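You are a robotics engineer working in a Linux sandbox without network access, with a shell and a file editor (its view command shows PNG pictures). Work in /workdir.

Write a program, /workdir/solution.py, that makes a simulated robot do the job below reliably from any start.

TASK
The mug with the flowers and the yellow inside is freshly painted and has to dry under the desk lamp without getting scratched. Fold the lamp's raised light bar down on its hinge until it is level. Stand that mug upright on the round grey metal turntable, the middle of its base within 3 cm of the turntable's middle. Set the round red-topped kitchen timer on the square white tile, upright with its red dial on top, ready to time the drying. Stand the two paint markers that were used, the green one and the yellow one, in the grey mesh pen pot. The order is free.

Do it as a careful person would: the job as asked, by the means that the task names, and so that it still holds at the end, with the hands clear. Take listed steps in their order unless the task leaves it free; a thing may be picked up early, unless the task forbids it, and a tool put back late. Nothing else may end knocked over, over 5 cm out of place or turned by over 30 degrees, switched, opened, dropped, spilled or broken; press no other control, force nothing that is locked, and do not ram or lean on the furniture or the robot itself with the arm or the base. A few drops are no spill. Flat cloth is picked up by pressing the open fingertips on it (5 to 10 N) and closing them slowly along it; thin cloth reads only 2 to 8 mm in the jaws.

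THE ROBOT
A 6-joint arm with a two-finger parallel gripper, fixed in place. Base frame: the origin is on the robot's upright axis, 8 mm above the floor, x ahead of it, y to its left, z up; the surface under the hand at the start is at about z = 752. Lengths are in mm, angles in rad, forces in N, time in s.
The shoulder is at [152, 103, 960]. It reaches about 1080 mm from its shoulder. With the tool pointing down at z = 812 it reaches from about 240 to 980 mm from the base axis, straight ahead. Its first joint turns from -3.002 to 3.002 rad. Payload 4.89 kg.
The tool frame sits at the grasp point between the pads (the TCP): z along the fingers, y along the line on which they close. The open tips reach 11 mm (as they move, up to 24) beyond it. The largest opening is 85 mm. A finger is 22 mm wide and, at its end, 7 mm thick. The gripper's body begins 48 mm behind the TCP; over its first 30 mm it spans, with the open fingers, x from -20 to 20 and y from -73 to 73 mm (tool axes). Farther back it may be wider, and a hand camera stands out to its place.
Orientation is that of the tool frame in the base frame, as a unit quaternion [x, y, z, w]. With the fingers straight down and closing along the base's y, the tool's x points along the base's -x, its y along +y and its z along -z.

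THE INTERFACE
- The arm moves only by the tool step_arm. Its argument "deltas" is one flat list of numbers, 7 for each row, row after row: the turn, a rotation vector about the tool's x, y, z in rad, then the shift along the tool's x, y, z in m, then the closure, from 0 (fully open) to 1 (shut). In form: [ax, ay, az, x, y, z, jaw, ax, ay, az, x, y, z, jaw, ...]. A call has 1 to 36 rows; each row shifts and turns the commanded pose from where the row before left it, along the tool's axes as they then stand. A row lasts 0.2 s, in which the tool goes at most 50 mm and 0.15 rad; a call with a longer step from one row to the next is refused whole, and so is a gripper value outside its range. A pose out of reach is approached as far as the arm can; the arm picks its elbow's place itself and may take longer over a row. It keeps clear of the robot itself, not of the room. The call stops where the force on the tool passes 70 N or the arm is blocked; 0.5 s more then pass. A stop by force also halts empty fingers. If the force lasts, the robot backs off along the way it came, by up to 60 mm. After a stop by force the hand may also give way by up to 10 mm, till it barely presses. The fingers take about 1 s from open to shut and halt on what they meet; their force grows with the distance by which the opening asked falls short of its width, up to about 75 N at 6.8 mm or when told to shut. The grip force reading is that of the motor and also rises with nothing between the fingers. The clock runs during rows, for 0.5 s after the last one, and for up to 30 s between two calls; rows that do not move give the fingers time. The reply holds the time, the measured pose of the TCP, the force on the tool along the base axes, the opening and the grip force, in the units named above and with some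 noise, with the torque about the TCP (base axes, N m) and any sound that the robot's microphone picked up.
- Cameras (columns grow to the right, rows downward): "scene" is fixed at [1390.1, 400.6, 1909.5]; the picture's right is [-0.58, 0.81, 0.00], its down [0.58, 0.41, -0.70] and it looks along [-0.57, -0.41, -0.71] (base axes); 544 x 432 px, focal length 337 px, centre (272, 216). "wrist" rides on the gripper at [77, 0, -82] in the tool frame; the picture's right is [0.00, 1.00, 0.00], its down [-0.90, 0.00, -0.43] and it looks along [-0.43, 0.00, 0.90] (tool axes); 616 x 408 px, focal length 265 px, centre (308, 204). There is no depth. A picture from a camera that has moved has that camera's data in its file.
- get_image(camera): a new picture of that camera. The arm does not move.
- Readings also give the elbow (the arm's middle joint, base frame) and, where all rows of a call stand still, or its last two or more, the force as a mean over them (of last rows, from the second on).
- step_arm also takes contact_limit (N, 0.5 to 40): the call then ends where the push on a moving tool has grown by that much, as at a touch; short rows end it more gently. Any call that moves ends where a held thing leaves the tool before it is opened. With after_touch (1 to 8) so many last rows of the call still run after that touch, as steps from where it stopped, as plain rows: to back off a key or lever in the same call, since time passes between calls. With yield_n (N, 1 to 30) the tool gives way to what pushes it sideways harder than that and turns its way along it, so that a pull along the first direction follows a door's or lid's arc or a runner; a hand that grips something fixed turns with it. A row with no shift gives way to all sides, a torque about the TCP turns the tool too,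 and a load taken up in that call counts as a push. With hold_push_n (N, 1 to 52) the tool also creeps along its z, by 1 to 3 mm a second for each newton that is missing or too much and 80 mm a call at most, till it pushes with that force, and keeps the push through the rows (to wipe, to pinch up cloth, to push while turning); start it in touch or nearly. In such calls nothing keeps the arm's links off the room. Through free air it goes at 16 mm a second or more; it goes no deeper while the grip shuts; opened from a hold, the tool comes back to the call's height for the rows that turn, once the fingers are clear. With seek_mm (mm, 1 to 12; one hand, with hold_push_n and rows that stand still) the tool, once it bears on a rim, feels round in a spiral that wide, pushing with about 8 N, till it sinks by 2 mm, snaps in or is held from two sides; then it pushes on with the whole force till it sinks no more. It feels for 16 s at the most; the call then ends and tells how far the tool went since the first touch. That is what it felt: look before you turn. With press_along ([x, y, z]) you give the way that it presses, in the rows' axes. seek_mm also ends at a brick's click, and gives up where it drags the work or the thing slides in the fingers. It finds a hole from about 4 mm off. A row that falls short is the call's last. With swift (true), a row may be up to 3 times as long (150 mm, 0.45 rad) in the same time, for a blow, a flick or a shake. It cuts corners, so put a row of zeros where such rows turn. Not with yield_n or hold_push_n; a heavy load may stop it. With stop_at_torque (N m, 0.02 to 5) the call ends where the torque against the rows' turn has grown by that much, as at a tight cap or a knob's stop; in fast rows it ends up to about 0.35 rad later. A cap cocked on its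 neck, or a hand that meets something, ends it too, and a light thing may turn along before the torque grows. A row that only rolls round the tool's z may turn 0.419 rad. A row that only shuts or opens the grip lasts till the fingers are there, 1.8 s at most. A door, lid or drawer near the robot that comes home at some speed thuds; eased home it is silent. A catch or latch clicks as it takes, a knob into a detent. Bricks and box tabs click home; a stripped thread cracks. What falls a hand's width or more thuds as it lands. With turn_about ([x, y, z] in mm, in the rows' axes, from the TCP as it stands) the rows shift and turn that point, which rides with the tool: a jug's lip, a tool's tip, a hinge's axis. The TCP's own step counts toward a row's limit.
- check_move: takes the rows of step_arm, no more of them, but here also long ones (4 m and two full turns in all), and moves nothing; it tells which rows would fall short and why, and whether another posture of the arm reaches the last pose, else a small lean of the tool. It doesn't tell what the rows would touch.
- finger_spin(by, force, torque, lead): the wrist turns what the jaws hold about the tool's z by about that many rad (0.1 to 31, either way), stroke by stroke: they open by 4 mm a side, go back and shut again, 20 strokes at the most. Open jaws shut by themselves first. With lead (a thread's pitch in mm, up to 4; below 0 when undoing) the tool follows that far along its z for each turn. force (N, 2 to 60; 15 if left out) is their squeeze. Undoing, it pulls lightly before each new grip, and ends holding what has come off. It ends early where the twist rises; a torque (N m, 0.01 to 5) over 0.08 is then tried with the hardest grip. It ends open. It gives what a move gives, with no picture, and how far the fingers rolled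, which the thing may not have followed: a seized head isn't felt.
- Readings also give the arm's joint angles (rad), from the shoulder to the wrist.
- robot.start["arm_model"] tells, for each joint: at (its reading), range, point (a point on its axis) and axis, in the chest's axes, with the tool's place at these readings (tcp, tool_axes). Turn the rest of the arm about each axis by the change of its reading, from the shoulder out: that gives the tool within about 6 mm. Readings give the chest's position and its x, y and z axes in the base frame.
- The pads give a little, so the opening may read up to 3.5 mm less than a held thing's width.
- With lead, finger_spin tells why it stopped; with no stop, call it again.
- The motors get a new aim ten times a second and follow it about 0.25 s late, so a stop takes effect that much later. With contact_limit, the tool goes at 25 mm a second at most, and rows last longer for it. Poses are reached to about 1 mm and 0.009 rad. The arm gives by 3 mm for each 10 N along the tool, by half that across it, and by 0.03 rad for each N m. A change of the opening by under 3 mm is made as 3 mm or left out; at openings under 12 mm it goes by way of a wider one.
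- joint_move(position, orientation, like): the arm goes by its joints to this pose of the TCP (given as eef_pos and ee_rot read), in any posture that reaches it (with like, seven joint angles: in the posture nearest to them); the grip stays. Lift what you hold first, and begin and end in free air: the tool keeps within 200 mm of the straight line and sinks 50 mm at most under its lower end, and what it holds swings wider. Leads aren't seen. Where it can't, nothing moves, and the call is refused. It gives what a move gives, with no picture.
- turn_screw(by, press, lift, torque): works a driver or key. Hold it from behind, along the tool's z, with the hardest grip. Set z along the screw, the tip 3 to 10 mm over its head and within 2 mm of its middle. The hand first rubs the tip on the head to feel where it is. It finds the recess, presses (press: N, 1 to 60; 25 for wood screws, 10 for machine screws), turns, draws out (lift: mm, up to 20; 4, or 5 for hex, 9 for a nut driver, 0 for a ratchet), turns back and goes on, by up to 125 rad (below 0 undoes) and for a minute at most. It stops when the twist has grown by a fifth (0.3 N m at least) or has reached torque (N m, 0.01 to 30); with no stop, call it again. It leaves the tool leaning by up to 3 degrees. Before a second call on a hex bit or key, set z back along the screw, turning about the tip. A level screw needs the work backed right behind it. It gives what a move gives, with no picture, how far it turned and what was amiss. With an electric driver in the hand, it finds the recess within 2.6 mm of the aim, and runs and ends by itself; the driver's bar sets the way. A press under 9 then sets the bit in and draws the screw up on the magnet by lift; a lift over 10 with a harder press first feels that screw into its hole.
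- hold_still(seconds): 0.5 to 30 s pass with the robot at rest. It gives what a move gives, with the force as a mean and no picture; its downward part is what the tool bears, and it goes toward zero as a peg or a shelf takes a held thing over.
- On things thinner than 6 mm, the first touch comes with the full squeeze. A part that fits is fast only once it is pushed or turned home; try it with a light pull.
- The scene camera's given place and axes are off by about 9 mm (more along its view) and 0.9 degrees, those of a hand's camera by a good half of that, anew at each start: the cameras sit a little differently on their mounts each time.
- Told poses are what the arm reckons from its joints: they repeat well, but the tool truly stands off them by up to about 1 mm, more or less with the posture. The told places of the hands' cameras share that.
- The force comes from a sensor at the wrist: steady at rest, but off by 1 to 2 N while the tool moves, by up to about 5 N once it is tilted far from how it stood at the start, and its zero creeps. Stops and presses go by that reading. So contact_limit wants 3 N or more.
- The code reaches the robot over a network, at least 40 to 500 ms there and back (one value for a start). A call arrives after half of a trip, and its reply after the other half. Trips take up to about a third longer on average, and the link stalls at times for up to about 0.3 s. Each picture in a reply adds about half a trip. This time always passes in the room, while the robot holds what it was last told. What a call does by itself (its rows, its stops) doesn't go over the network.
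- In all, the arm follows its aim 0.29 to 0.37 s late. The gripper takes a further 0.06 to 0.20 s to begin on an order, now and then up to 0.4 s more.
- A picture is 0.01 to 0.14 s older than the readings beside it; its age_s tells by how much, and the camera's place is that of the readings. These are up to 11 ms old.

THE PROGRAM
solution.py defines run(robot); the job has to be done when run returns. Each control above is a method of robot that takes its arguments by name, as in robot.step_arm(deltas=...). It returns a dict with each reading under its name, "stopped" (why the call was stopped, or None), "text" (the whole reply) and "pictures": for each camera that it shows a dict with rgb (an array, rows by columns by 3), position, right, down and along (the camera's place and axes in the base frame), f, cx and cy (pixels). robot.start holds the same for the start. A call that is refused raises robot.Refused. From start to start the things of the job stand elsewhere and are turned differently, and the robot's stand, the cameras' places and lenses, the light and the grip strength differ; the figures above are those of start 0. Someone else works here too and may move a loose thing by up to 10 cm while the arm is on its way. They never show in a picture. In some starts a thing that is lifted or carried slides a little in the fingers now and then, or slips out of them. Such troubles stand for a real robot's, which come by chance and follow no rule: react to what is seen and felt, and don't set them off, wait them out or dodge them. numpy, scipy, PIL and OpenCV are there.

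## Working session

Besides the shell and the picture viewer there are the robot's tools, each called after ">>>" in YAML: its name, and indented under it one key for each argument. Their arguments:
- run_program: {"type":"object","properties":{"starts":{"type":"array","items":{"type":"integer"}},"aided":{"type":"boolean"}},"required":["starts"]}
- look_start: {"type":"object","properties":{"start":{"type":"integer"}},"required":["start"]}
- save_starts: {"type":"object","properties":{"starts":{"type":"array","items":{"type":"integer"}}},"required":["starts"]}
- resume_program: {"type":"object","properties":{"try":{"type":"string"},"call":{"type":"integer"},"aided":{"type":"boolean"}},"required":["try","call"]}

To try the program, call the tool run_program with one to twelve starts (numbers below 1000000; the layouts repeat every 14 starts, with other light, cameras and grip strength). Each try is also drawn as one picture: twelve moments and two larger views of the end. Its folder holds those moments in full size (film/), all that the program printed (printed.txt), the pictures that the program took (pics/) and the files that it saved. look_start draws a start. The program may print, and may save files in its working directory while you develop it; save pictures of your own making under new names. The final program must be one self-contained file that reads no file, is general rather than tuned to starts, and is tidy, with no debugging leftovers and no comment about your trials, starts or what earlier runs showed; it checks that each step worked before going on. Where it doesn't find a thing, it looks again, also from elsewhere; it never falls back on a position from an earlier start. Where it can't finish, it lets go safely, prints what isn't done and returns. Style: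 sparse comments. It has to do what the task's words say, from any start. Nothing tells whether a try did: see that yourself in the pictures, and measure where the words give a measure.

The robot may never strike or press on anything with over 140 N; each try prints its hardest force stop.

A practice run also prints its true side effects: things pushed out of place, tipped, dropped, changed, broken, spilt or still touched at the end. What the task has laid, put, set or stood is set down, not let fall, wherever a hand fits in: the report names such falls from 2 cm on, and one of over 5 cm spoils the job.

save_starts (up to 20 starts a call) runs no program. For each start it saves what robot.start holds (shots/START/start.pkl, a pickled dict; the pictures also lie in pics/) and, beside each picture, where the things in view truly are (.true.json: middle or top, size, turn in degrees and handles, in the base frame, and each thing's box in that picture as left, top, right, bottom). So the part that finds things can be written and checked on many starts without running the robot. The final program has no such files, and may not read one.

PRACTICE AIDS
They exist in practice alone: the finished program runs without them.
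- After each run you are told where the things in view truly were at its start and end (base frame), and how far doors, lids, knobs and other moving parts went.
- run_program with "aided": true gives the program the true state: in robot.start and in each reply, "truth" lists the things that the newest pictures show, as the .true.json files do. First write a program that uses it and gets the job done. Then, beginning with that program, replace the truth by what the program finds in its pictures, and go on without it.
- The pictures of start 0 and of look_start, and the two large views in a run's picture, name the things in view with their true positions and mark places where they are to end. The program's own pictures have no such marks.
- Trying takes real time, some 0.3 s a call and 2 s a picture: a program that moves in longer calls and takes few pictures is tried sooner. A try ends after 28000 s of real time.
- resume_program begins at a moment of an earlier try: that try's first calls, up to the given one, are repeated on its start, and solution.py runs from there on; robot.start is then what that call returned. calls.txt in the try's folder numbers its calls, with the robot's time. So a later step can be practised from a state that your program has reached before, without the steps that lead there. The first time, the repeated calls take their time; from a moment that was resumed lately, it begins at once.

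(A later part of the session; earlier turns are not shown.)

```bash
cd /workdir; cat src/c_view.py src/d_find.py
```

```text
# ---------------------------------------------------------------- pictures

def ramp(x, low, high):
    return np.clip((x - low) / (high - low), 0, 1)


def colour_channels(rgb):
    """Soft 0..1 maps of the colours that matter, after taking out the picture's colour cast."""
    image = rgb.astype(np.float32)
    top, bottom = image.max(2), image.min(2)
    plain = (top > 110) & (top < 248) & (top - bottom < 0.22 * top)
    if plain.sum() > 500:
        cast = np.median(image[plain] / image[plain].mean(1, keepdims=True), axis=0)
        image = image / (1 + (cast - 1) * ramp(bottom, 256, 235)[..., None])
    image = image.astype(np.float32)
    hue, _, value = cv2.split(cv2.cvtColor(image / 255, cv2.COLOR_RGB2HSV))
    vivid = (image.max(2) - image.min(2)) / (image.max(2) + 15)

    def tint(centre, sure, none):
        return ramp(np.abs((hue - centre + 180) % 360 - 180), none, sure) * vivid

    light = image.mean(2) / 255
    paper = cv2.blur(cv2.morphologyEx(light, cv2.MORPH_CLOSE, np.ones((11, 11), np.uint8)), (3, 3))
    return {"red": tint(2, 12, 20), "yellow": tint(50, 14, 24), "green": tint(125, 35, 55), "blue": tint(205, 25, 45),
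            "warm": tint(25, 30, 45), "vivid": vivid, "shade": 1 - light, "dark": ramp(value, 0.62, 0.42),
            "lines": np.clip(paper - light, 0, 1)}


class View:
    """A wrist picture with its camera's place; mount is the correction to the told place that all views share."""

    def __init__(self, picture, mount, pose, hidden):
        self.rgb = np.asarray(picture["rgb"], np.uint8)
        self.mount = mount
        self.told_eye = np.array(picture["position"], float)
        self.told_axes = np.array([picture["right"], picture["down"], picture["along"]], float).T
        self.f, self.centre = float(picture["f"]), np.array([picture["cx"], picture["cy"]]) - 0.5
        self.channels = colour_channels(self.rgb)
        self.pose, self.hidden = pose, hidden
        self.remount()

    def camera(self, mount):
        return self.told_eye + self.told_axes @ mount[3:], self.told_axes @ turn(mount[:3])

    def remount(self):
        """Takes over the newest correction and masks what the hand and its load hide."""
        self.eye, self.axes = self.camera(self.mount)
        covered = np.zeros(self.rgb.shape[:2], np.uint8)
        spheres = carried(self.hidden, self.pose[0][None], self.pose[1][None])[0]
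        spots, depth = self.project(spheres[:, :3])
        for spot, d, radius in zip(spots, depth, spheres[:, 3]):
            if d > radius + 12:
                stretch = np.sqrt(1 + ((spot - self.centre) ** 2).sum() / self.f ** 2)
                cv2.circle(covered, tuple(int(x) for x in spot), int(self.f * (radius + 2.5) / d * stretch), 1, -1)
        near = cv2.dilate(covered, np.ones((31, 31), np.uint8)) > 0
        parts, _ = ndimage.label((near & (self.rgb.max(2) < 75)) | (covered > 0))
        covered = np.isin(parts, np.unique(parts[covered > 0])).astype(np.uint8)
        self.free = 1.0 - cv2.dilate(covered, np.ones((5, 5), np.uint8)).astype(np.float32)

    def project(self, X):
        local = (X - self.eye) @ self.axes
        return self.centre + self.f * local[..., :2] / np.maximum(local[..., 2:], 1e-3), local[..., 2]

    def read(self, image, spots):
        flat = np.clip(spots.reshape(-1, 2), -10, 5000).astype(np.float32)
        flat = np.pad(flat, ((0, -len(flat) % 512), (0, 0))).reshape(-1, 512, 2)
        values = cv2.remap(image, flat, None, cv2.INTER_LINEAR, borderValue=0)
        return values.ravel()[:spots.size // 2].reshape(spots.shape[:-1])

    def sample(self, channel, X):
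        """The channel at these points, and whether each is in plain view."""
        spots, depth = self.project(X)
        return self.read(self.channels[channel], spots), (self.read(self.free, spots) > 0.99) & (depth > 20)


def calibrate(views):
    """Finds how the camera truly sits on the hand, from features matched between the views."""
    sift, matcher = cv2.SIFT_create(contrastThreshold=0.02, enable_precise_upscale=True), cv2.BFMatcher()
    features = []
    for view in views:
        mask = cv2.erode((view.free > 0).astype(np.uint8), np.ones((9, 9), np.uint8))
        keys, looks = sift.detectAndCompute(cv2.cvtColor(view.rgb, cv2.COLOR_RGB2GRAY), mask)
        rays = np.array([[*(np.array(key.pt) - view.centre) / view.f, 1.0] for key in keys])
        features.append((rays, np.array([key.size for key in keys]), looks))
    pairs = []
    for i, j in itertools.combinations(range(len(views)), 2):
        if min(len(features[i][0]), len(features[j][0])) < 10 or np.linalg.norm(views[i].eye - views[j].eye) < 30:
            continue
        good = [(a.queryIdx, a.trainIdx) for a, b in matcher.knnMatch(features[i][2], features[j][2], k=2)
                if a.distance < 0.75 * b.distance]
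        if len(good) >= 6:
            a, b = np.array(good).T
            sharp = 1 / np.hypot(1, np.maximum(features[i][1][a], features[j][1][b]) / 5)
            pairs.append((i, j, features[i][0][a], features[j][0][b], sharp))
    if len(pairs) < 4:
        return False

    def misses(mount):
        cameras = [view.camera(mount) for view in views]
        out = []
        for i, j, a, b, sharp in pairs:
            a, b = unit(a) @ cameras[i][1].T, unit(b) @ cameras[j][1].T
            base = unit(cameras[j][0] - cameras[i][0])
            na, nb = np.cross(base, a), np.cross(base, b)
            out.append(views[i].f * sharp * (na * b).sum(1) / np.sqrt((na ** 2).sum(1) + (nb ** 2).sum(1) + 1e-6))
        return np.concatenate(out)

    spread = np.array([0.008] * 3 + [4.0] * 3)
    mount = np.zeros(6)
    for scale in (3.0, 1.0, 0.4):
        keep = np.abs(misses(mount)) < 5 * scale
        mount = least_squares(lambda m: np.r_[misses(m)[keep], 0.3 * m / spread], mount, loss="cauchy",
                              f_scale=scale, x_scale=spread).x
    if (np.abs(misses(mount)) < 0.6).sum() < 80 or np.abs(mount / spread).max() > 5:
        return False
    views[0].mount[:] = mount
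    for view in views:
        view.remount()
    return True


# ---------------------------------------------------------------- finding things
# A thing's place is (x, y, z of its foot, yaw). A search over flattened views finds it roughly;
# fitting its outline to the edges in the pictures makes that exact.


def patch(x0, x1, y0, y1, both_sides=False):
    points = np.mgrid[x0:x1 + 0.1:1.0, y0:y1 + 0.1:1.0].reshape(2, -1).T
    return np.vstack([points, points * [1, -1]]) if both_sides else points


def ring(inner, outer):
    points = patch(-outer, outer, -outer, outer)
    radius = np.hypot(*points.T)
    return points[(radius >= inner) & (radius <= outer)]


def circle_edge(radius):
    normals = heading(np.linspace(0, 2 * np.pi, 360, endpoint=False))[:, :2]
    return np.c_[normals * radius, normals]


def sides_edge(x0, x1, y):
    points = patch(x0, x1, y, y, True)
    return np.c_[points, np.tile([0.0, 1.0], (len(points), 1))]


def square_edge(a, b):
    return np.vstack([sides_edge(4 - a, a - 4, b), sides_edge(4 - b, b - 4, a)[:, [1, 0, 3, 2]]])


def drum_outline(low, high):
    """The silhouette of an upright drum between two circles (radius, z): points, tangents and outward normals."""
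    def outline(eye):
        out = heading(np.linspace(0, 2 * np.pi, 48, endpoint=False))
        facing = (out @ eye - high[0]) * (high[1] - low[1]) + (eye[2] - high[1]) * (low[0] - high[0]) > 0
        X = np.where(facing[:, None], out * low[0] + UP * low[1], out * high[0] + UP * high[1])
        return X, np.cross(UP, out), out
    return outline


def slab_outline(a, b, low, high):
    def outline(eye):
        sides = []
        for out, half, length in zip(heading(np.arange(4) * np.pi / 2), (a, b, a, b), (b, a, b, a)):
            along = np.cross(UP, out)
            X = out * half + UP * (low if out @ eye > half else high) + np.outer(np.linspace(-0.8, 0.8, 12) * length, along)
            sides.append((X, np.tile(along, (12, 1)), np.tile(out, (12, 1))))
        return tuple(np.vstack(part) for part in zip(*sides))
    return outline


def beam_outline(a, b, side, half_side, half_other):
    """The two silhouette edges of a straight bar of oblong section."""
    a, b, side = (np.asarray(v, float) for v in (a, b, side))
    along = unit(b - a)
    corners = np.array([side * i * half_side + np.cross(along, side) * j * half_other for i in (-1, 1) for j in (-1, 1)])

    def outline(eye):
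        ray = a - eye - along * ((a - eye) @ along)
        across = unit(np.cross(along, ray))
        spread = (corners @ across) / ((corners + ray) @ unit(ray))
        line = np.linspace(a, b, 24)
        X = np.vstack([line + corners[spread.argmax()], line + corners[spread.argmin()]])
        return X, np.tile(along, (48, 1)), np.repeat([across, -across], 24, 0)
    return outline


def pen_outline(eye):
    along, middle = np.array([1.0, 0, 0]), UP * PEN_R
    across = unit(np.cross(along, eye - middle))
    line = np.linspace(middle + along * (PEN_COLLAR + 4), middle + along * (PEN_FOOT - 6), 16)
    X, T, N = [line + across * PEN_R, line - across * PEN_R], [np.tile(along, (32, 1))], [np.repeat([across, -across], 16, 0)]
    crown = np.cross(across, along)
    for x, way in ((PEN_COLLAR, -1), (PEN_FOOT - 1, 1)):
        if way < 0 and eye[0] > x + 1.2 * np.hypot(eye[1], eye[2]) or way > 0 and eye[0] < x - 1.2 * np.hypot(eye[1], eye[2]):
            continue
        lift = PEN_R * 0.9 * (-0.8 if way > 0 and eye[0] > x else 1)
        X.append(middle + along * x + crown * lift + np.outer(np.linspace(-2.5, 2.5, 5), across))
        T.append(np.tile(across, (5, 1)))
        N.append(np.tile(along * way, (5, 1)))
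    return np.vstack(X), np.vstack(T), np.vstack(N)


@dataclass
class Look:
    """What a thing looks like. Cues are (weight, channel, height, points); "edge" points also carry a normal."""
    cues: list
    least: float
    outline: object
    channel: str
    contrast: float
    height: float
    turns: bool = False
    flip: float = 0.0


def pen_look(colour):
    return Look([(1.0, colour, 8, patch(PEN_COLLAR + 3, PEN_FOOT - 3, -3, 3)),
                 (-1.2, "vivid", 8, patch(PEN_COLLAR, PEN_FOOT, 11, 16, True)),
                 (-0.6, "vivid", 8, patch(PEN_TOP + 10, PEN_COLLAR - 6, -4, 4)),
                 (-0.3, colour, 8, patch(PEN_FOOT + 6, PEN_FOOT + 16, -3, 3)),
                 (0.4, colour, 8, patch(PEN_TOP + 1, PEN_TOP + 3, -3, 3)),
                 (0.1, "edge", 7, sides_edge(PEN_TOP + 6, PEN_COLLAR - 4, PEN_R))],
                0.25, pen_outline, colour, 0.1, 8, True, PEN_COLLAR + PEN_FOOT)


LOOKS = {
    "timer": Look([(1.0, "red", 56, ring(0, 25)), (-1.5, "red", 54, ring(38, 46))],
                  0.35, drum_outline((TIMER_R, 47), (TIMER_R - 1, 53)), "red", 0.15, 56),
    "mug": Look([(1.0, "yellow", MUG_H, ring(24, 38)), (-1.5, "yellow", MUG_H, ring(47, 56))],
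                0.35, drum_outline((MUG_R, MUG_H - 2.5), (MUG_R - 0.5, MUG_H - 1)), "yellow", 0.15, MUG_H),
    "green marker": pen_look("green"),
    "yellow marker": pen_look("yellow"),
    "turntable": Look([(1.0, "edge", WHEEL_H, circle_edge(WHEEL_R)), (0.5, "edge", WHEEL_H, circle_edge(61)),
                       (0.4, "vivid", WHEEL_H, ring(0, 12)), (-1.0, "vivid", WHEEL_H, ring(30, 85))],
                      0.5, drum_outline((WHEEL_R, WHEEL_H - 2), (WHEEL_R, WHEEL_H - 1)), "any", 0.025, WHEEL_H),
    "pot": Look([(0.7, "edge", POT_H - 1, circle_edge(POT_R)), (0.3, "edge", POT_FLOOR, circle_edge(POT_R - 3)),
                 (0.5, "shade", POT_H, ring(35, 39)), (-0.5, "shade", POT_H, ring(45, 50)), (-1.0, "vivid", POT_H, ring(0, 38))],
                0.35, drum_outline((POT_R - 1, 1), (POT_R, POT_H - 2)), "shade", 0.03, POT_H),
    "tile": Look([(0.7, "edge", TILE_H, square_edge(TILE_HALF, TILE_HALF)), (1.0, "warm", TILE_H, patch(-43, 14, 30, 43)),
                  (0.4, "blue", TILE_H, patch(22, 28, 30, 43)), (0.5, "lines", TILE_H, patch(35, 42, 30, 43)),
                  (-1.0, "vivid", TILE_H, patch(-45, 45, -45, 12))],
                 0.4, slab_outline(TILE_HALF, TILE_HALF, TILE_H, TILE_H), "light", 0.02, TILE_H, True),
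    "lamp": Look([(0.5, "edge", LAMP_BASE[2], square_edge(*LAMP_BASE[:2])), (0.6, "dark", LAMP_BASE[2], patch(-48, 48, -72, 72)),
                  (-0.3, "dark", LAMP_BASE[2], patch(-4, 4, 40, 60)), (-0.5, "dark", 0, patch(70, 90, -80, 80))],
                 0.4, slab_outline(*LAMP_BASE[:2], 0, LAMP_BASE[2] - 1), "shade", 0.08, LAMP_BASE[2], True, 0.1),
    "sponge": Look([(1.0, "green", 32, ring(0, 24))], 0.25, None, "green", 0.1, 32),
}


def flatten(views, channel, z, xs, ys):
    """The views' mean of a channel on the level plane z, and where any of them sees that plane.

    The channel "edge" is complex: the brightness slope's direction, doubled so that its sign drops out.
    """
    X = np.dstack([*np.meshgrid(xs, ys), np.full((len(ys), len(xs)), z)])
    total, weight = np.zeros(X.shape[:2]), np.zeros(X.shape[:2])
    for view in views:
        spots, depth = view.project(X)
        seen = (view.read(view.free, spots) > 0.99) & (depth > 20)
        if not seen.any():
            continue
        blur = max(0.35 * (xs[1] - xs[0]) * view.f / max(np.median(depth[seen]), 100), 0.3)
        values = view.read(cv2.GaussianBlur(view.channels["shade" if channel == "edge" else channel], (0, 0), blur), spots)
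        if channel == "edge":
            smooth = cv2.GaussianBlur(values, (0, 0), 0.6)
            slope = (cv2.Sobel(smooth, cv2.CV_32F, 1, 0) + 1j * cv2.Sobel(smooth, cv2.CV_32F, 0, 1)) / 8
            values = slope ** 2 / (np.abs(slope) ** 2 + 0.012 ** 2)
            seen = ndimage.binary_erosion(seen, iterations=2)
        near = seen * (300 / np.linalg.norm(X - view.eye, axis=2)) ** 3
        total, weight = total + values * near, weight + near
    return total / np.maximum(weight, 1e-6), (weight > 0).astype(np.float32)


def stencil(points, yaw, cell, values=1.0):
    spots = points[:, :2] @ turn(UP * yaw)[:2, :2].T / cell
    half = int(np.abs(spots).max()) + 2
    size, corner = 2 * half + 1, np.floor(spots).astype(int)
    kernel = np.zeros(size * size)
    for dx, dy in itertools.product((0, 1), repeat=2):
        share = np.prod(1 - np.abs(spots - corner - (dx, dy)), axis=1) * values / len(points)
        kernel += np.bincount((corner[:, 1] + dy + half) * size + corner[:, 0] + dx + half, share, size * size)
    return kernel.reshape(size, size).astype(np.float32)


def scan(look, views, table, centre, span, allowed, cell, yaws, count):
    """The best few matches (score, place) on a grid of this cell size."""
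    xs, ys = (c + np.arange(-(span + 100) // cell, (span + 100) // cell + 1) * cell for c in centre[:2])
    X, Y = np.meshgrid(xs, ys)
    inside = (np.hypot(X - centre[0], Y - centre[1]) <= span) & allowed(X, Y)
    maps = {key: flatten(views, key[0], table + key[1], xs, ys) for key in {cue[1:3] for cue in look.cues}}

    def match(image, kernel):
        return cv2.filter2D(image.astype(np.float32), -1, kernel, borderType=cv2.BORDER_CONSTANT)

    best, best_yaw = np.full(X.shape, -1.0), np.zeros(X.shape)
    for yaw in yaws:
        score = 0.0
        for weight, channel, height, points in look.cues:
            image = maps[channel, height][0]
            if channel == "edge":
                double = 2 * (np.arctan2(points[:, 3], points[:, 2]) + yaw)
                score += weight * (match(image.real, stencil(points, yaw, cell, np.cos(double)))
                                   + match(image.imag, stencil(points, yaw, cell, np.sin(double))))
            else:
                score += weight * match(image, stencil(points, yaw, cell))
        cover = match(maps[look.cues[0][1:3]][1], stencil(look.cues[0][3], yaw, cell))
        score = np.where(inside & (cover > 0.4), score / np.maximum(cover, 0.7), -1.0)
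        best_yaw[score > best] = yaw
        best = np.maximum(best, score)
    matches = []
    for _ in range(count):
        at = np.unravel_index(best.argmax(), best.shape)
        if best[at] > 0:
            matches.append((float(best[at]), np.array([X[at], Y[at], table, wrap(best_yaw[at])])))
        best[np.hypot(X - X[at], Y - Y[at]) < 40] = -1
    return matches


def search(look, views, table, centre, span, allowed):
    """The best match (score, place) within span of centre."""
    yaws = np.arange(48 if look.turns else 1) * 2 * np.pi / 48
    matches = [(0.0, None)]
    for _, place in scan(look, views, table, centre, span, allowed, 5.0, yaws, 3):
        near = place[3] + np.array([-0.06, 0.0, 0.06] if look.turns else [0.0])
        matches += scan(look, views, table, place, 10, allowed, 2.5, near, 1)
        if look.flip:
            other = place[:3] + heading(place[3]) * look.flip
            matches += scan(look, views, table, other, 10, allowed, 2.5, near + np.pi, 1)
    return max(matches, key=lambda match: match[0])


def standing(place):
    return place[:3], turn(UP * place[3])


def edge_points(view, X, T, N, channel, contrast, reach):
    """For outline points: which are in view, which meet an edge within reach (mm), where, and the edge's normal."""
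    spots, depth = view.project(X)
    normal = unit((view.project(X + T)[0] - spots)[:, ::-1] * [1, -1] + 1e-9)
    normal *= np.where(((view.project(X + N)[0] - spots) * normal).sum(1) < 0, -1, 1)[:, None]
    pixels = float(np.clip(reach * view.f / max(np.median(depth), 30), 2.0, 30))
    steps = np.arange(-np.ceil(pixels) - 1.5, np.ceil(pixels) + 1.6, 0.5)
    lines = spots[:, None] + steps[None, :, None] * normal[:, None]
    seen = (view.read(view.free, lines).min(1) > 0.99) & (depth > 20)
    profile = view.read(view.channels["shade" if channel in ("any", "light") else channel], lines)
    drop = profile[:, :-4] - profile[:, 4:]
    drop = {"any": np.abs(drop), "light": -drop}.get(channel, drop)
    steps = steps[2:-2]
    peak = 1 + (drop * np.exp(-0.5 * (steps / pixels) ** 2))[:, 1:-1].argmax(1)
    before, top, after = (drop[np.arange(len(X)), peak + i] for i in (-1, 0, 1))
    nudge = np.clip(0.25 * (after - before) / np.maximum(2 * top - before - after, 1e-4), -0.5, 0.5)
    return seen, seen & (top > contrast), spots + (steps[peak] + nudge)[:, None] * normal, normal


def fit(parts, views, start, spread, reaches=(7.0, 4.0, 2.5)):
    """Moves a place so that its outlines lie on edges; returns it and the share of the outline that does.

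    parts are (frame, outline, channel, contrast), frame giving origin and axes for a place.
    """
    place = start = np.array(start, float)
    spread = np.array(spread, float)
    for reach in reaches:
        found, visible = [], 0
        for view, (frame, outline, channel, contrast) in itertools.product(views, parts):
            origin, axes = frame(place)
            X, T, N = outline((view.eye - origin) @ axes)
            seen, met, spots, normal = edge_points(view, origin + X @ axes.T, T @ axes.T, N @ axes.T, channel, contrast, reach)
            visible += seen.sum()
            if met.any():
                found.append((view, frame, X[met], spots[met], normal[met]))
        if sum(len(item[2]) for item in found) < 12:
            return place, 0.0

        def misses(p):
            frames = {frame: frame(p) for frame, *_ in parts}
            return np.concatenate([((view.project(frames[frame][0] + X @ frames[frame][1].T)[0] - spots) * normal).sum(1)
                                   for view, frame, X, spots, normal in found])

        place = least_squares(lambda p: np.r_[misses(p), (p - start) / spread], place, loss="soft_l1",
                              f_scale=0.5, x_scale=spread).x
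    return place, float((np.abs(misses(place)) < 1.5).sum() / visible)


def locate(name, views, table, centre, span, allowed, doubt=0.3):
    """The thing's place near centre, or None; doubt is how far its foot may be off the table's height."""
    look = LOOKS[name]
    score, place = search(look, views, table, centre, span, allowed)
    if score < look.least:
        return None
    if look.outline is None:
        return place
    place, share = fit([(standing, look.outline, look.channel, look.contrast)], views, place, (10, 10, doubt, 0.1))
    return place if share > 0.4 else None
```

```bash
cd /workdir; cat tools.py dev.py t3.py src/x_common.py src/x_exp6.py
```

```text
import pickle, json, numpy as np, cv2
def load(s):
    return pickle.load(open(f'/workdir/shots/{s}/start.pkl','rb'))
def truth(s):
    T={}
    for c in ('scene','wrist'):
        for t in json.load(open(f'/workdir/shots/{s}/pics/000_{c}.true.json'))['things']:
            T.setdefault(t['name'],t)
    return T
def save(n,rgb): cv2.imwrite(n,np.ascontiguousarray(rgb[...,::-1]))
def montage(ims,cols):
    h=max(i.shape[0] for i in ims); w=max(i.shape[1] for i in ims)
    rows=(len(ims)+cols-1)//cols
    M=np.zeros((rows*h,cols*w,3),np.uint8)
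    for k,i in enumerate(ims):
        if i.ndim==2: i=np.dstack([i]*3)
        M[k//cols*h:k//cols*h+i.shape[0],k%cols*w:k%cols*w+i.shape[1]]=i
    return M
import glob,os
def runpics(run,cam='wrist',exact=False):
    out=[]
    for f in sorted(glob.glob(f'/workdir/runs/{run}{"" if exact else "*"}/pics/*_{cam}.png')):
        j=json.load(open(f[:-4]+'.json')); d={k:(np.array(v) if isinstance(v,list) else v) for k,v in j.items()}
        d['rgb']=cv2.imread(f)[...,::-1].copy(); d['name']=os.path.basename(f)[:-4]; out.append(d)
    return out
def sheet(run,idx,cols=3,k=1.0,out='/workdir/tmp/a.png'):
    P=runpics(run); ims=[]
    for i in idx:
        im=cv2.resize(P[i]['rgb'],None,fx=k,fy=k,interpolation=cv2.INTER_AREA); cv2.putText(im,f"{i}:{P[i]['name']}",(3,14),0,0.5,(0,0,255),1); ims.append(im)
    save(out,montage(ims,cols))
import sys,glob,time
from tools import *
src=''.join(open(f).read() for f in sorted(glob.glob('/workdir/src/[a-w]_*.py')))
exec(compile(src,'all','exec'))
NOM_AXES=np.array([[0,1,0],[-0.9029,0,-0.4299],[-0.4299,0,0.9029]]).T
def toolpose(p):
    A=np.array([p['right'],p['down'],p['along']]).T; R=A@NOM_AXES.T
    return p['position']-R@CAMERA_AT,R
def mkviews(run,width=85):
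    mount=np.zeros(6)
    return [View(p,mount,toolpose(p),hand_spheres(width)) for p in runpics(run)]
RUNS={s:(f'009_start{s}' if s in(2,5) else f'010_start{s}')+'/../'+(f'009_start{s}' if s in(2,5) else f'010_start{s}') for s in range(1,15)}
def data(s):
    run=(f'009_start{s}' if s in(2,5) else f'010_start{s}')
    P=runpics(run,exact=True); mount=np.zeros(6); f=f'/workdir/tmp/mount{s}.npy'
    if os.path.exists(f): mount[:]=np.load(f)
    V=[View(p,mount,toolpose(p),hand_spheres(85)) for p in P]
    T=truth(s); t={}
    c=lambda n: np.array(T[n].get('centre',T[n].get('top')),float)
    zt=t['table']=T['test tile']['foot_top_z'][0]
    h=np.radians(T['daisy mug']['yaw']+180)
    t['mug']=np.r_[at_height(c('daisy mug')-21*heading(h),zt),h]
    t['wheel']=np.r_[at_height(c('middle of the banding wheel'),zt),0]
    t['timer']=np.r_[at_height(c('kitchen timer'),zt),0]
    t['pot']=np.r_[at_height(c('pen pot'),zt),0]
    t['tile']=np.r_[at_height(c('test tile'),zt),np.radians(T['test tile']['yaw'])]
    for k,n in (('green','new green paint marker'),('yellow','yellow paint marker')): t[k]=np.r_[at_height(c(n),zt),np.radians(T[n]['yaw']+90)]
    L=T['light bar of the lamp']; t['lamp']=np.r_[at_height(L['pivot'],zt),bearing(np.cross(UP,L['axis']))]
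    t['lamp'][3]=bearing(c('middle of the banding wheel')-np.array(L['pivot']))-np.radians(28.5)
    return V,t
from dev import *
K={'timer':'timer','mug':'mug','green marker':'green','yellow marker':'yellow','turntable':'wheel','pot':'pot','tile':'tile','lamp':'lamp'}
CL={'mug':8,'turntable':9,'tile':10,'yellow marker':11,'green marker':12,'pot':13,'timer':14,'lamp':3}
allowed=lambda X,Y:(np.hypot(X,Y)<1200)&(X>200)
names=sys.argv[1].split(',') if len(sys.argv)>1 else K
R={n:[] for n in names}
for s in range(1,15):
    V,t=data(s)
    for n in names:
        k=K[n]; L=LOOKS[n]; t0=time.time()
        sc,p=search(L,V[:8],t['table'],(700,100),700,allowed); dt=time.time()-t0
        sc2,p2=search(L,V[:8],t['table'],(700,100),700,lambda X,Y:allowed(X,Y)&(np.hypot(X-t[k][0],Y-t[k][1])>60))
        q,sh=fit([(standing,L.outline,L.channel,L.contrast)],V[:8],p,(10,10,10,0.1))
        v=[V[CL[n]]]
        sc3,p3=search(L,v,t['table'],t[k],130,allowed); 
        sc4,p4=search(L,v,t['table'],t[k],230,lambda X,Y:(np.hypot(X-t[k][0],Y-t[k][1])>60))
        q3,sh3=fit([(standing,L.outline,L.channel,L.contrast)],v,p3,(10,10,0.3,0.1))
        e=lambda q: np.r_[(q-t[k])[:3]@turn(UP*t[k][3]),np.degrees(wrap(q[3]-t[k][3]))*L.turns]
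        R[n].append(np.r_[sc,sc2,sh,e(q),sc3,sc4,sh3,e(q3)[[0,1,3]],dt])
np.set_printoptions(precision=2,suppress=True,linewidth=200)
print('      score 2nd share ex ey ez eyaw | score 2nd share ex ey eyaw | time')
for n in names:
    A=np.array(R[n]); print(n); print(' min',A.min(0)); print(' med',np.median(A,0)); print(' max',A.max(0))

class Aid:
    def __init__(s,robot):
        s.robot=robot; s.arm=Arm(robot); s.T={}; s.upd(robot.start)
        s.zt=s.T['test tile']['foot_top_z'][0]
        L=s.T['light bar of the lamp']; s.piv=np.array(L['pivot']); s.ax=unit(L['axis']); s.fw=np.cross(UP,s.ax)
    def upd(s,r):
        for t in r.get('truth',[]): s.T[t['name']]=t
    def c(s,n): return np.array(s.T[n].get('centre',s.T[n].get('top')),float)
    def show(s,m):
        r=s.arm.reading; print(m,'t',r['t'],'p',np.round(s.arm.pose[0]-UP*s.zt,1),'w',r['grip_width'],'gf',r['grasp_force'],'F',r['contact_force'],'T',r['torque'],(r['stopped'] or '')[:50], r.get('sound',''))
    def look(s,*names):
        r=s.robot.get_image(camera='wrist'); s.upd(r)
        for n in names: print('   ',[v for k,v in s.T[n].items() if k in('name','centre','yaw','tilt','foot_top_z','now')])
    def obst(s,skip=()):
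        c,zt,piv=s.c,s.zt,s.piv
        O={'table':Plane(UP*zt,UP),'pot':Drum(c('pen pot')+UP*49,POT_R,3),'timer':Drum(c('kitchen timer')+UP*41,31),'mug':Drum(c('daisy mug')+UP*48,65),
           'wheel':Drum(c('middle of the banding wheel'),90),'pole':Rod(at_height(piv,zt),piv,20),'bar':Rod(piv,piv+330*(s.fw*.5+UP*.866),25)}
        return [o for k,o in O.items() if k not in skip]

SURVEY = [((400, -60, 560), (640, -230), -0.6), ((430, -140, 450), (520, -120), -1.5), ((580, -40, 450), (740, -120), 0.2),
          ((430, 120, 480), (560, 40), 1.2), ((640, 160, 480), (820, 160), -0.9), ((700, 360, 440), (860, 400), 1.7),
          ((640, 330, 500), (840, 330), 0.4)]
def run(robot):
    A=Aid(robot); arm=A.arm; c=A.c; zt=A.zt; T=A.T; obst=A.obst; piv,ax,fw=A.piv,A.ax,A.fw
    for eye,aim,yaw in SURVEY:
        pose=looking(np.array(eye,float)+UP*755,at_height(aim,755),yaw)
        arm.travel(pose,obst(),240); A.look()
    for n,skip,h,d in (('daisy mug','mug',96,240),('middle of the banding wheel','wheel',62,280),('test tile','',6,240),('yellow paint marker','',6,220),('new green paint marker','',6,220),('pen pot','pot',98,220),('kitchen timer','timer',55,220)):
        try:
            pose=arm.viewpoint(at_height(c(n),zt+h),d,obst()); arm.travel(pose,obst(),240); A.look()
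        except Trouble as e: print(n,e)
    for along,out,up,aim in ((20,360,60,(40,0,-60)),(40,330,170,(70,0,90)),(200,380,330,(80,0,80))):
        eye=piv+fw*along-ax*out+UP*up; tg=piv+fw*aim[0]+UP*aim[2]
        pose=looking(eye,tg,bearing(tg-eye))
        try: arm.travel(pose,obst(),240); A.look()
        except Trouble as e: print('lamp',e)
```

```bash
cd /workdir; cat src/x_exp3.py src/x_exp4.py; sed -n 1,200p src/x_exp1.py | tail -70; cat src/a_core.py src/b_arm.py src/x_common.py src/x_exp6.py > solution.py; python3 -c "import solution"; cat shots/0/pics/000_scene.true.json | head -c 5000
```

```text
def run(robot):
    A=Aid(robot); arm=A.arm; c=A.c; zt=A.zt; show=A.show; look=A.look; T=A.T; obst=A.obst; piv,ax,fw=A.piv,A.ax,A.fw
    n='kitchen timer'
    for attempt in range(3):
      try:
        arm.grip(85); best=None
        for yaw in np.arange(-2,2,0.2):
            R=tool_frame(yaw); p=at_height(c(n),zt+13+tip_reach(62))
            room=arm.clearance([(p+UP*80,R),(p,R)],obst(('table','timer'))+[Block(at_height(piv,zt)+fw*20,bearing(fw),(60,80,18))])
            sc=min(room,30)-abs(yaw)*3
            if best is None or sc>best[0]: best=(sc,room,yaw,p,R)
        print(best[:3]); p,R=best[3:]
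        arm.travel((p+UP*80,R),obst()); look(n); arm.go((p,R),speed=80); show('at timer')
        arm.grip(55); show('gripped'); look(n); arm.load=np.array([[0,0,-3,36.]])
        arm.shift(UP*40); show('lifted'); look(n)
        q=at_height(c('test tile'),p[2]+6); best=None
        for yaw in np.arange(-2,2,0.2):
            R=tool_frame(yaw); room=arm.clearance([(q+UP*60,R),(q,R)],obst(('table','timer')),width=85)
            sc=min(room,30)-abs(yaw)*3
            if best is None or sc>best[0]: best=(sc,room,yaw,R)
        R=best[3]; print(best[:3])
        arm.travel((q+UP*40,R),obst(('timer',)),150); arm.go((q+UP*5,R),speed=60); arm.feel(-UP*10,4); show('down')
        arm.grip(85); arm.load=None; arm.shift(UP*80); look(n); break
      except Trouble as e:
        print(e); arm.load=None; arm.grip(85); arm.shift(UP*80); look(n)
    n='daisy mug'
    for attempt in range(3):
      try:
        arm.grip(36); m=c(n)-heading(np.radians(T[n]['yaw']+180))*21; yaw=bearing(m)-0.1; tilt=0.55; R=tool_frame(yaw,tilt)
        g=at_height(m+heading(yaw+np.pi/2)*38.7,zt+96-17); p=g-R@np.array([11,0,tip_reach(4)])+heading(yaw)*-4
        print('mug room',arm.clearance([(p+UP*50,R),(p,R)],obst(('mug',))))
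        arm.travel((p+UP*70,R),obst()); look(n); import sys
        if '--' : 
            r=robot.get_image(camera='scene')
        arm.go((p+UP*25,R),speed=60); arm.feel(-UP*25,4,25); show('at mug'); look(n)
        arm.grip(0); show('gripped'); look(n)
        foot=arm.pose[1].T@(at_height(m,zt)-arm.pose[0])
        arm.shift(UP*30,50); show('lifted'); look(n); arm.send([(0,)*6]*3); show('still')
        w=c('middle of the banding wheel'); q=w-R@foot
        arm.shift(UP*60); arm.go((q+UP*28,R),speed=100); show('over'); look(n)
        arm.go((q+UP*6,R),speed=50); arm.feel(-UP*14,5); show('down'); look(n)
        arm.grip(30); look(n); arm.shift(UP*60); look(n); break
      except Trouble as e:
        print(e); arm.load=None; arm.grip(36); arm.shift(UP*80); look(n)
    arm.grip(40); n='light bar of the lamp'
    def bar_pose(a,r=240):
        u=fw*np.cos(a)+UP*np.sin(a); x=-u; R=np.c_[x,np.cross(ax,x),ax]
        return piv+u*r-ax*5,R
    p,R=bar_pose(np.radians(60)); print('lamp room',arm.clearance([(p-ax*80,R),(p,R)],obst(('bar',))))
    arm.travel((p-ax*80,R),obst()); look(n); arm.go((p,R),speed=60); show('at bar'); look(n)
    for a in (57,55,52,48,40,30,20,10,3,0,-2,-3,-4,-5):
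        st=arm.follow([bar_pose(np.radians(a))],60,contact_limit=15); show(f'bar {a}'); arm.send([(0,)*6]*2); show('   still'); look(n)
        if st: break
    arm.go(bar_pose(np.radians(a+4))); arm.shift(-ax*80); look(n)

def run(robot):
    A=Aid(robot); arm=A.arm; c=A.c; zt=A.zt; show=A.show; T=A.T; obst=A.obst; piv,ax,fw=A.piv,A.ax,A.fw
    n='light bar of the lamp'
    def look():
        A.look(); print('     now',T[n]['now'],'pivot',np.round((np.array(T[n]['pivot'])-piv)@np.c_[fw,ax,UP],1),T[n]['axis'])
    def fo(m):
        r=arm.reading; print(m,'w',r['grip_width'],'F',np.round(np.array(r['contact_force'])@np.c_[fw,ax,UP],1),'T',np.round(np.array(r['torque'])@np.c_[fw,ax,UP],2),r['stopped'])
    def bar_pose(a,r=180):
        u=fw*np.cos(a)+UP*np.sin(a); x=-u; R=np.c_[x,np.cross(ax,x),ax]
        return piv+u*r-ax*8,R
    arm.grip(40)
    p,R=bar_pose(np.radians(60))
    arm.travel((p-ax*80,R),obst()); arm.go((p,R),speed=60); arm.send([(0,)*6]*2); fo('at bar'); look()
    arm.grip(0); arm.send([(0,)*6]*2); fo('gripped'); look()
    for a in (57,54,50,44,37,30,20,10,5,2,0,-1,-2):
        st=arm.follow([bar_pose(np.radians(a))],40); fo(f'bar {a}'); arm.send([(0,)*6]*2); fo('   still'); look()
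        if st or np.linalg.norm(np.array(T[n]['pivot'])-piv)>25: break
    arm.grip(40); look(); arm.shift(-ax*80); look()
        arm.go((p+UP*8,R),speed=80); show('pre')
        print(arm.feel(-UP*14,5)); show('touch'); print('corner z',(arm.pose[0]+arm.pose[1]@np.array([11,0,tip_reach(36)]))[2]-zt)
        arm.send([(0,)*6]*2); show('still')
        arm.shift(UP*2.5); show('backed')
        arm.grip(0); show('gripped'); look(n)
        p,R=arm.pose
        top=R.T@(at_height(c(n)-d*62,zt+6.2)-p); axis=R.T@d
        arm.load=beads(top,top+axis*124,6.2)
        arm.shift(UP*40); show('lifted'); look(n)
        pot=at_height(c('pen pot'),zt)
        best=None
        for az in np.arange(-np.pi,np.pi,0.26):
            for lean in (0.1,):
                beta=np.pi/2-al+lean
                Rp=tool_frame(az,-beta); f=-heading(az); s=np.cross(UP,f)
                foot=pot+UP*(POT_FLOOR+2)+f*2+s*(12 if k else -12)
                pp=foot-Rp@(top+axis*124)
                room=arm.clearance([(pp+UP*120,Rp),(pp,Rp)],obst(('table',)),width=22)
                qq,rm,_=arm.kin.solve(pp[None],Rp[None])
                sc=min(room,10)+min(rm[0],0.5)*10
                if best is None or sc>best[0]: best=(sc,room,az,pp,Rp)
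        print('insert',best[:3]); pp,Rp=best[3:]
        arm.travel((pp+UP*120,Rp),obst(),150); show('above'); look(n,'pen pot')
        arm.go((pp+UP*10,Rp),speed=60); show('in'); 
        print(arm.feel(-UP*14,3)); show('floor'); print('foot',arm.pose[0]+arm.pose[1]@(top+axis*124)-pot); look(n,'pen pot')
        arm.shift(UP*1)
        arm.grip(22); arm.load=None; show('open'); look(n,'pen pot')
        arm.shift(-Rp[:,2]*35+UP*15,60); arm.shift(UP*40); look(n,'pen pot')
    # timer
    arm.grip(85); n='kitchen timer'; best=None
    for yaw in np.arange(-2,2,0.2):
        R=tool_frame(yaw); p=at_height(c(n),zt+13+tip_reach(62))
        room=arm.clearance([(p+UP*80,R),(p,R)],obst(('table','timer'))+[Block(at_height(piv,zt)+fw*20,bearing(fw),(60,80,18))])
        sc=min(room,30)-abs(yaw)*3
        if best is None or sc>best[0]: best=(sc,room,yaw,p,R)
    print(best[:3]); p,R=best[3:]
    arm.travel((p+UP*80,R),obst()); look(n); arm.go((p,R),speed=80); show('at timer'); look(n)
    arm.grip(56); show('gripped'); look(n); arm.load=np.array([[0,0,5,36.]])
    arm.shift(UP*40); show('lifted'); look(n)
    q=at_height(c('test tile'),p[2]+6); best=None
    for yaw in np.arange(-2,2,0.2):
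        R=tool_frame(yaw); room=arm.clearance([(q+UP*60,R),(q,R)],obst(('table','timer')),width=85)
        sc=min(room,30)-abs(yaw)*3
        if best is None or sc>best[0]: best=(sc,room,yaw,R)
    R=best[3]; print(best[:3])
    arm.travel((q+UP*40,R),obst(('timer',)),150); arm.go((q+UP*5,R),speed=60); print(arm.feel(-UP*10,4)); show('down')
    arm.grip(85); arm.load=None; look(n); arm.shift(UP*80); look(n)
    # mug
    n='daisy mug'; arm.grip(36); m=c(n); yaw=bearing(m)-0.1; tilt=0.55; R=tool_frame(yaw,tilt)
    g=at_height(m+heading(yaw+np.pi/2)*38.7,zt+96-17); p=g-R@np.array([11,0,tip_reach(4)])+heading(yaw)*-6
    print('mug room',arm.clearance([(p+UP*50,R),(p,R)],obst(('mug',))))
    arm.travel((p+UP*50,R),obst()); look(n); arm.go((p,R),speed=60); show('at mug'); look(n)
    arm.grip(0); show('gripped'); look(n)
    foot=arm.pose[1].T@(at_height(c(n),zt)-arm.pose[0])
    arm.shift(UP*30,50); show('lifted'); look(n); arm.send([(0,)*6]*3); show('still')
    w=c('middle of the banding wheel'); q=w-R@foot
    arm.shift(UP*60); arm.go((q+UP*28,R),speed=100); show('over'); look(n)
    arm.go((q+UP*6,R),speed=50); print(arm.feel(-UP*14,5)); show('down'); look(n)
    arm.grip(30); look(n); arm.shift(UP*60); look(n)
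    # lamp
    arm.grip(40); n='light bar of the lamp'
    def bar_pose(a,r=240):
        u=fw*np.cos(a)+UP*np.sin(a); x=-u; R=np.c_[x,np.cross(ax,x),ax]
        return piv+u*r-ax*5,R
    p,R=bar_pose(np.radians(60)); print('lamp room',arm.clearance([(p-ax*80,R),(p,R)],obst(('bar',))))
    arm.travel((p-ax*80,R),obst()); look(n); arm.go((p,R),speed=60); show('at bar'); look(n)
    for a in (57,55,52,48,40,30,20,10,3,0,-2,-3,-4,-5):
        st=arm.follow([bar_pose(np.radians(a))],60,contact_limit=15); show(f'bar {a}'); arm.send([(0,)*6]*2); show('   still'); look(n)
        if st: break
    arm.go(bar_pose(0)); arm.shift(-ax*80); look(n)
{"time_s": 0.0, "things": [{"name": "light bar of the lamp", "centre": [792.0, -369.0, 1280.0], "handles": [[819.0, -343.0, 1345.0]], "moves": "turns", "axis": [0.7, -0.71, 0.0], "pivot": [733.0, -427.0, 1137.0], "now": 60.0, "shut_open": [0.0, 60.0], "box": [172, 110, 198, 163]}, {"name": "daisy mug", "centre": [924.0, 400.0, 800.0], "size": [124.0, 82.0, 96.0], "yaw": -135.0, "tilt": 0, "foot_top_z": [752.0, 848.0], "box": [339, 343, 370, 390]}, {"name": "middle of the banding wheel", "top": [904.0, 141.0, 814.0], "size": [120.0, 120.0], "yaw": -135.0}, {"name": "kitchen timer", "centre": [660.0, -301.0, 769.0], "size": [62.0, 62.0, 34.0], "yaw": -103.0, "tilt": 0, "foot_top_z": [752.0, 786.0], "box": [231, 227, 245, 236]}, {"name": "test tile", "centre": [743.0, 37.0, 755.0], "size": [100.0, 100.0, 6.0], "yaw": 32.0, "tilt": 0, "foot_top_z": [752.0, 758.0], "box": [278, 269, 303, 292]}, {"name": "new green paint marker", "centre": [542.0, 82.0, 758.0], "size": [13.0, 12.0, 124.0], "yaw": -135.0, "tilt": 90, "foot_top_z": [752.0, 764.0], "box": [310, 250, 333, 255]}, {"name": "pen pot", "centre": [464.0, -149.0, 801.0], "size": [80.0, 80.0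, 98.0], "yaw": 88.0, "tilt": 0, "foot_top_z": [752.0, 850.0], "box": [281, 199, 300, 226]}, {"name": "yellow paint marker", "centre": [627.0, 166.0, 758.0], "size": [13.0, 12.0, 124.0], "yaw": -135.0, "tilt": 90, "foot_top_z": [752.0, 764.0], "box": [317, 273, 341, 279]}]}
```

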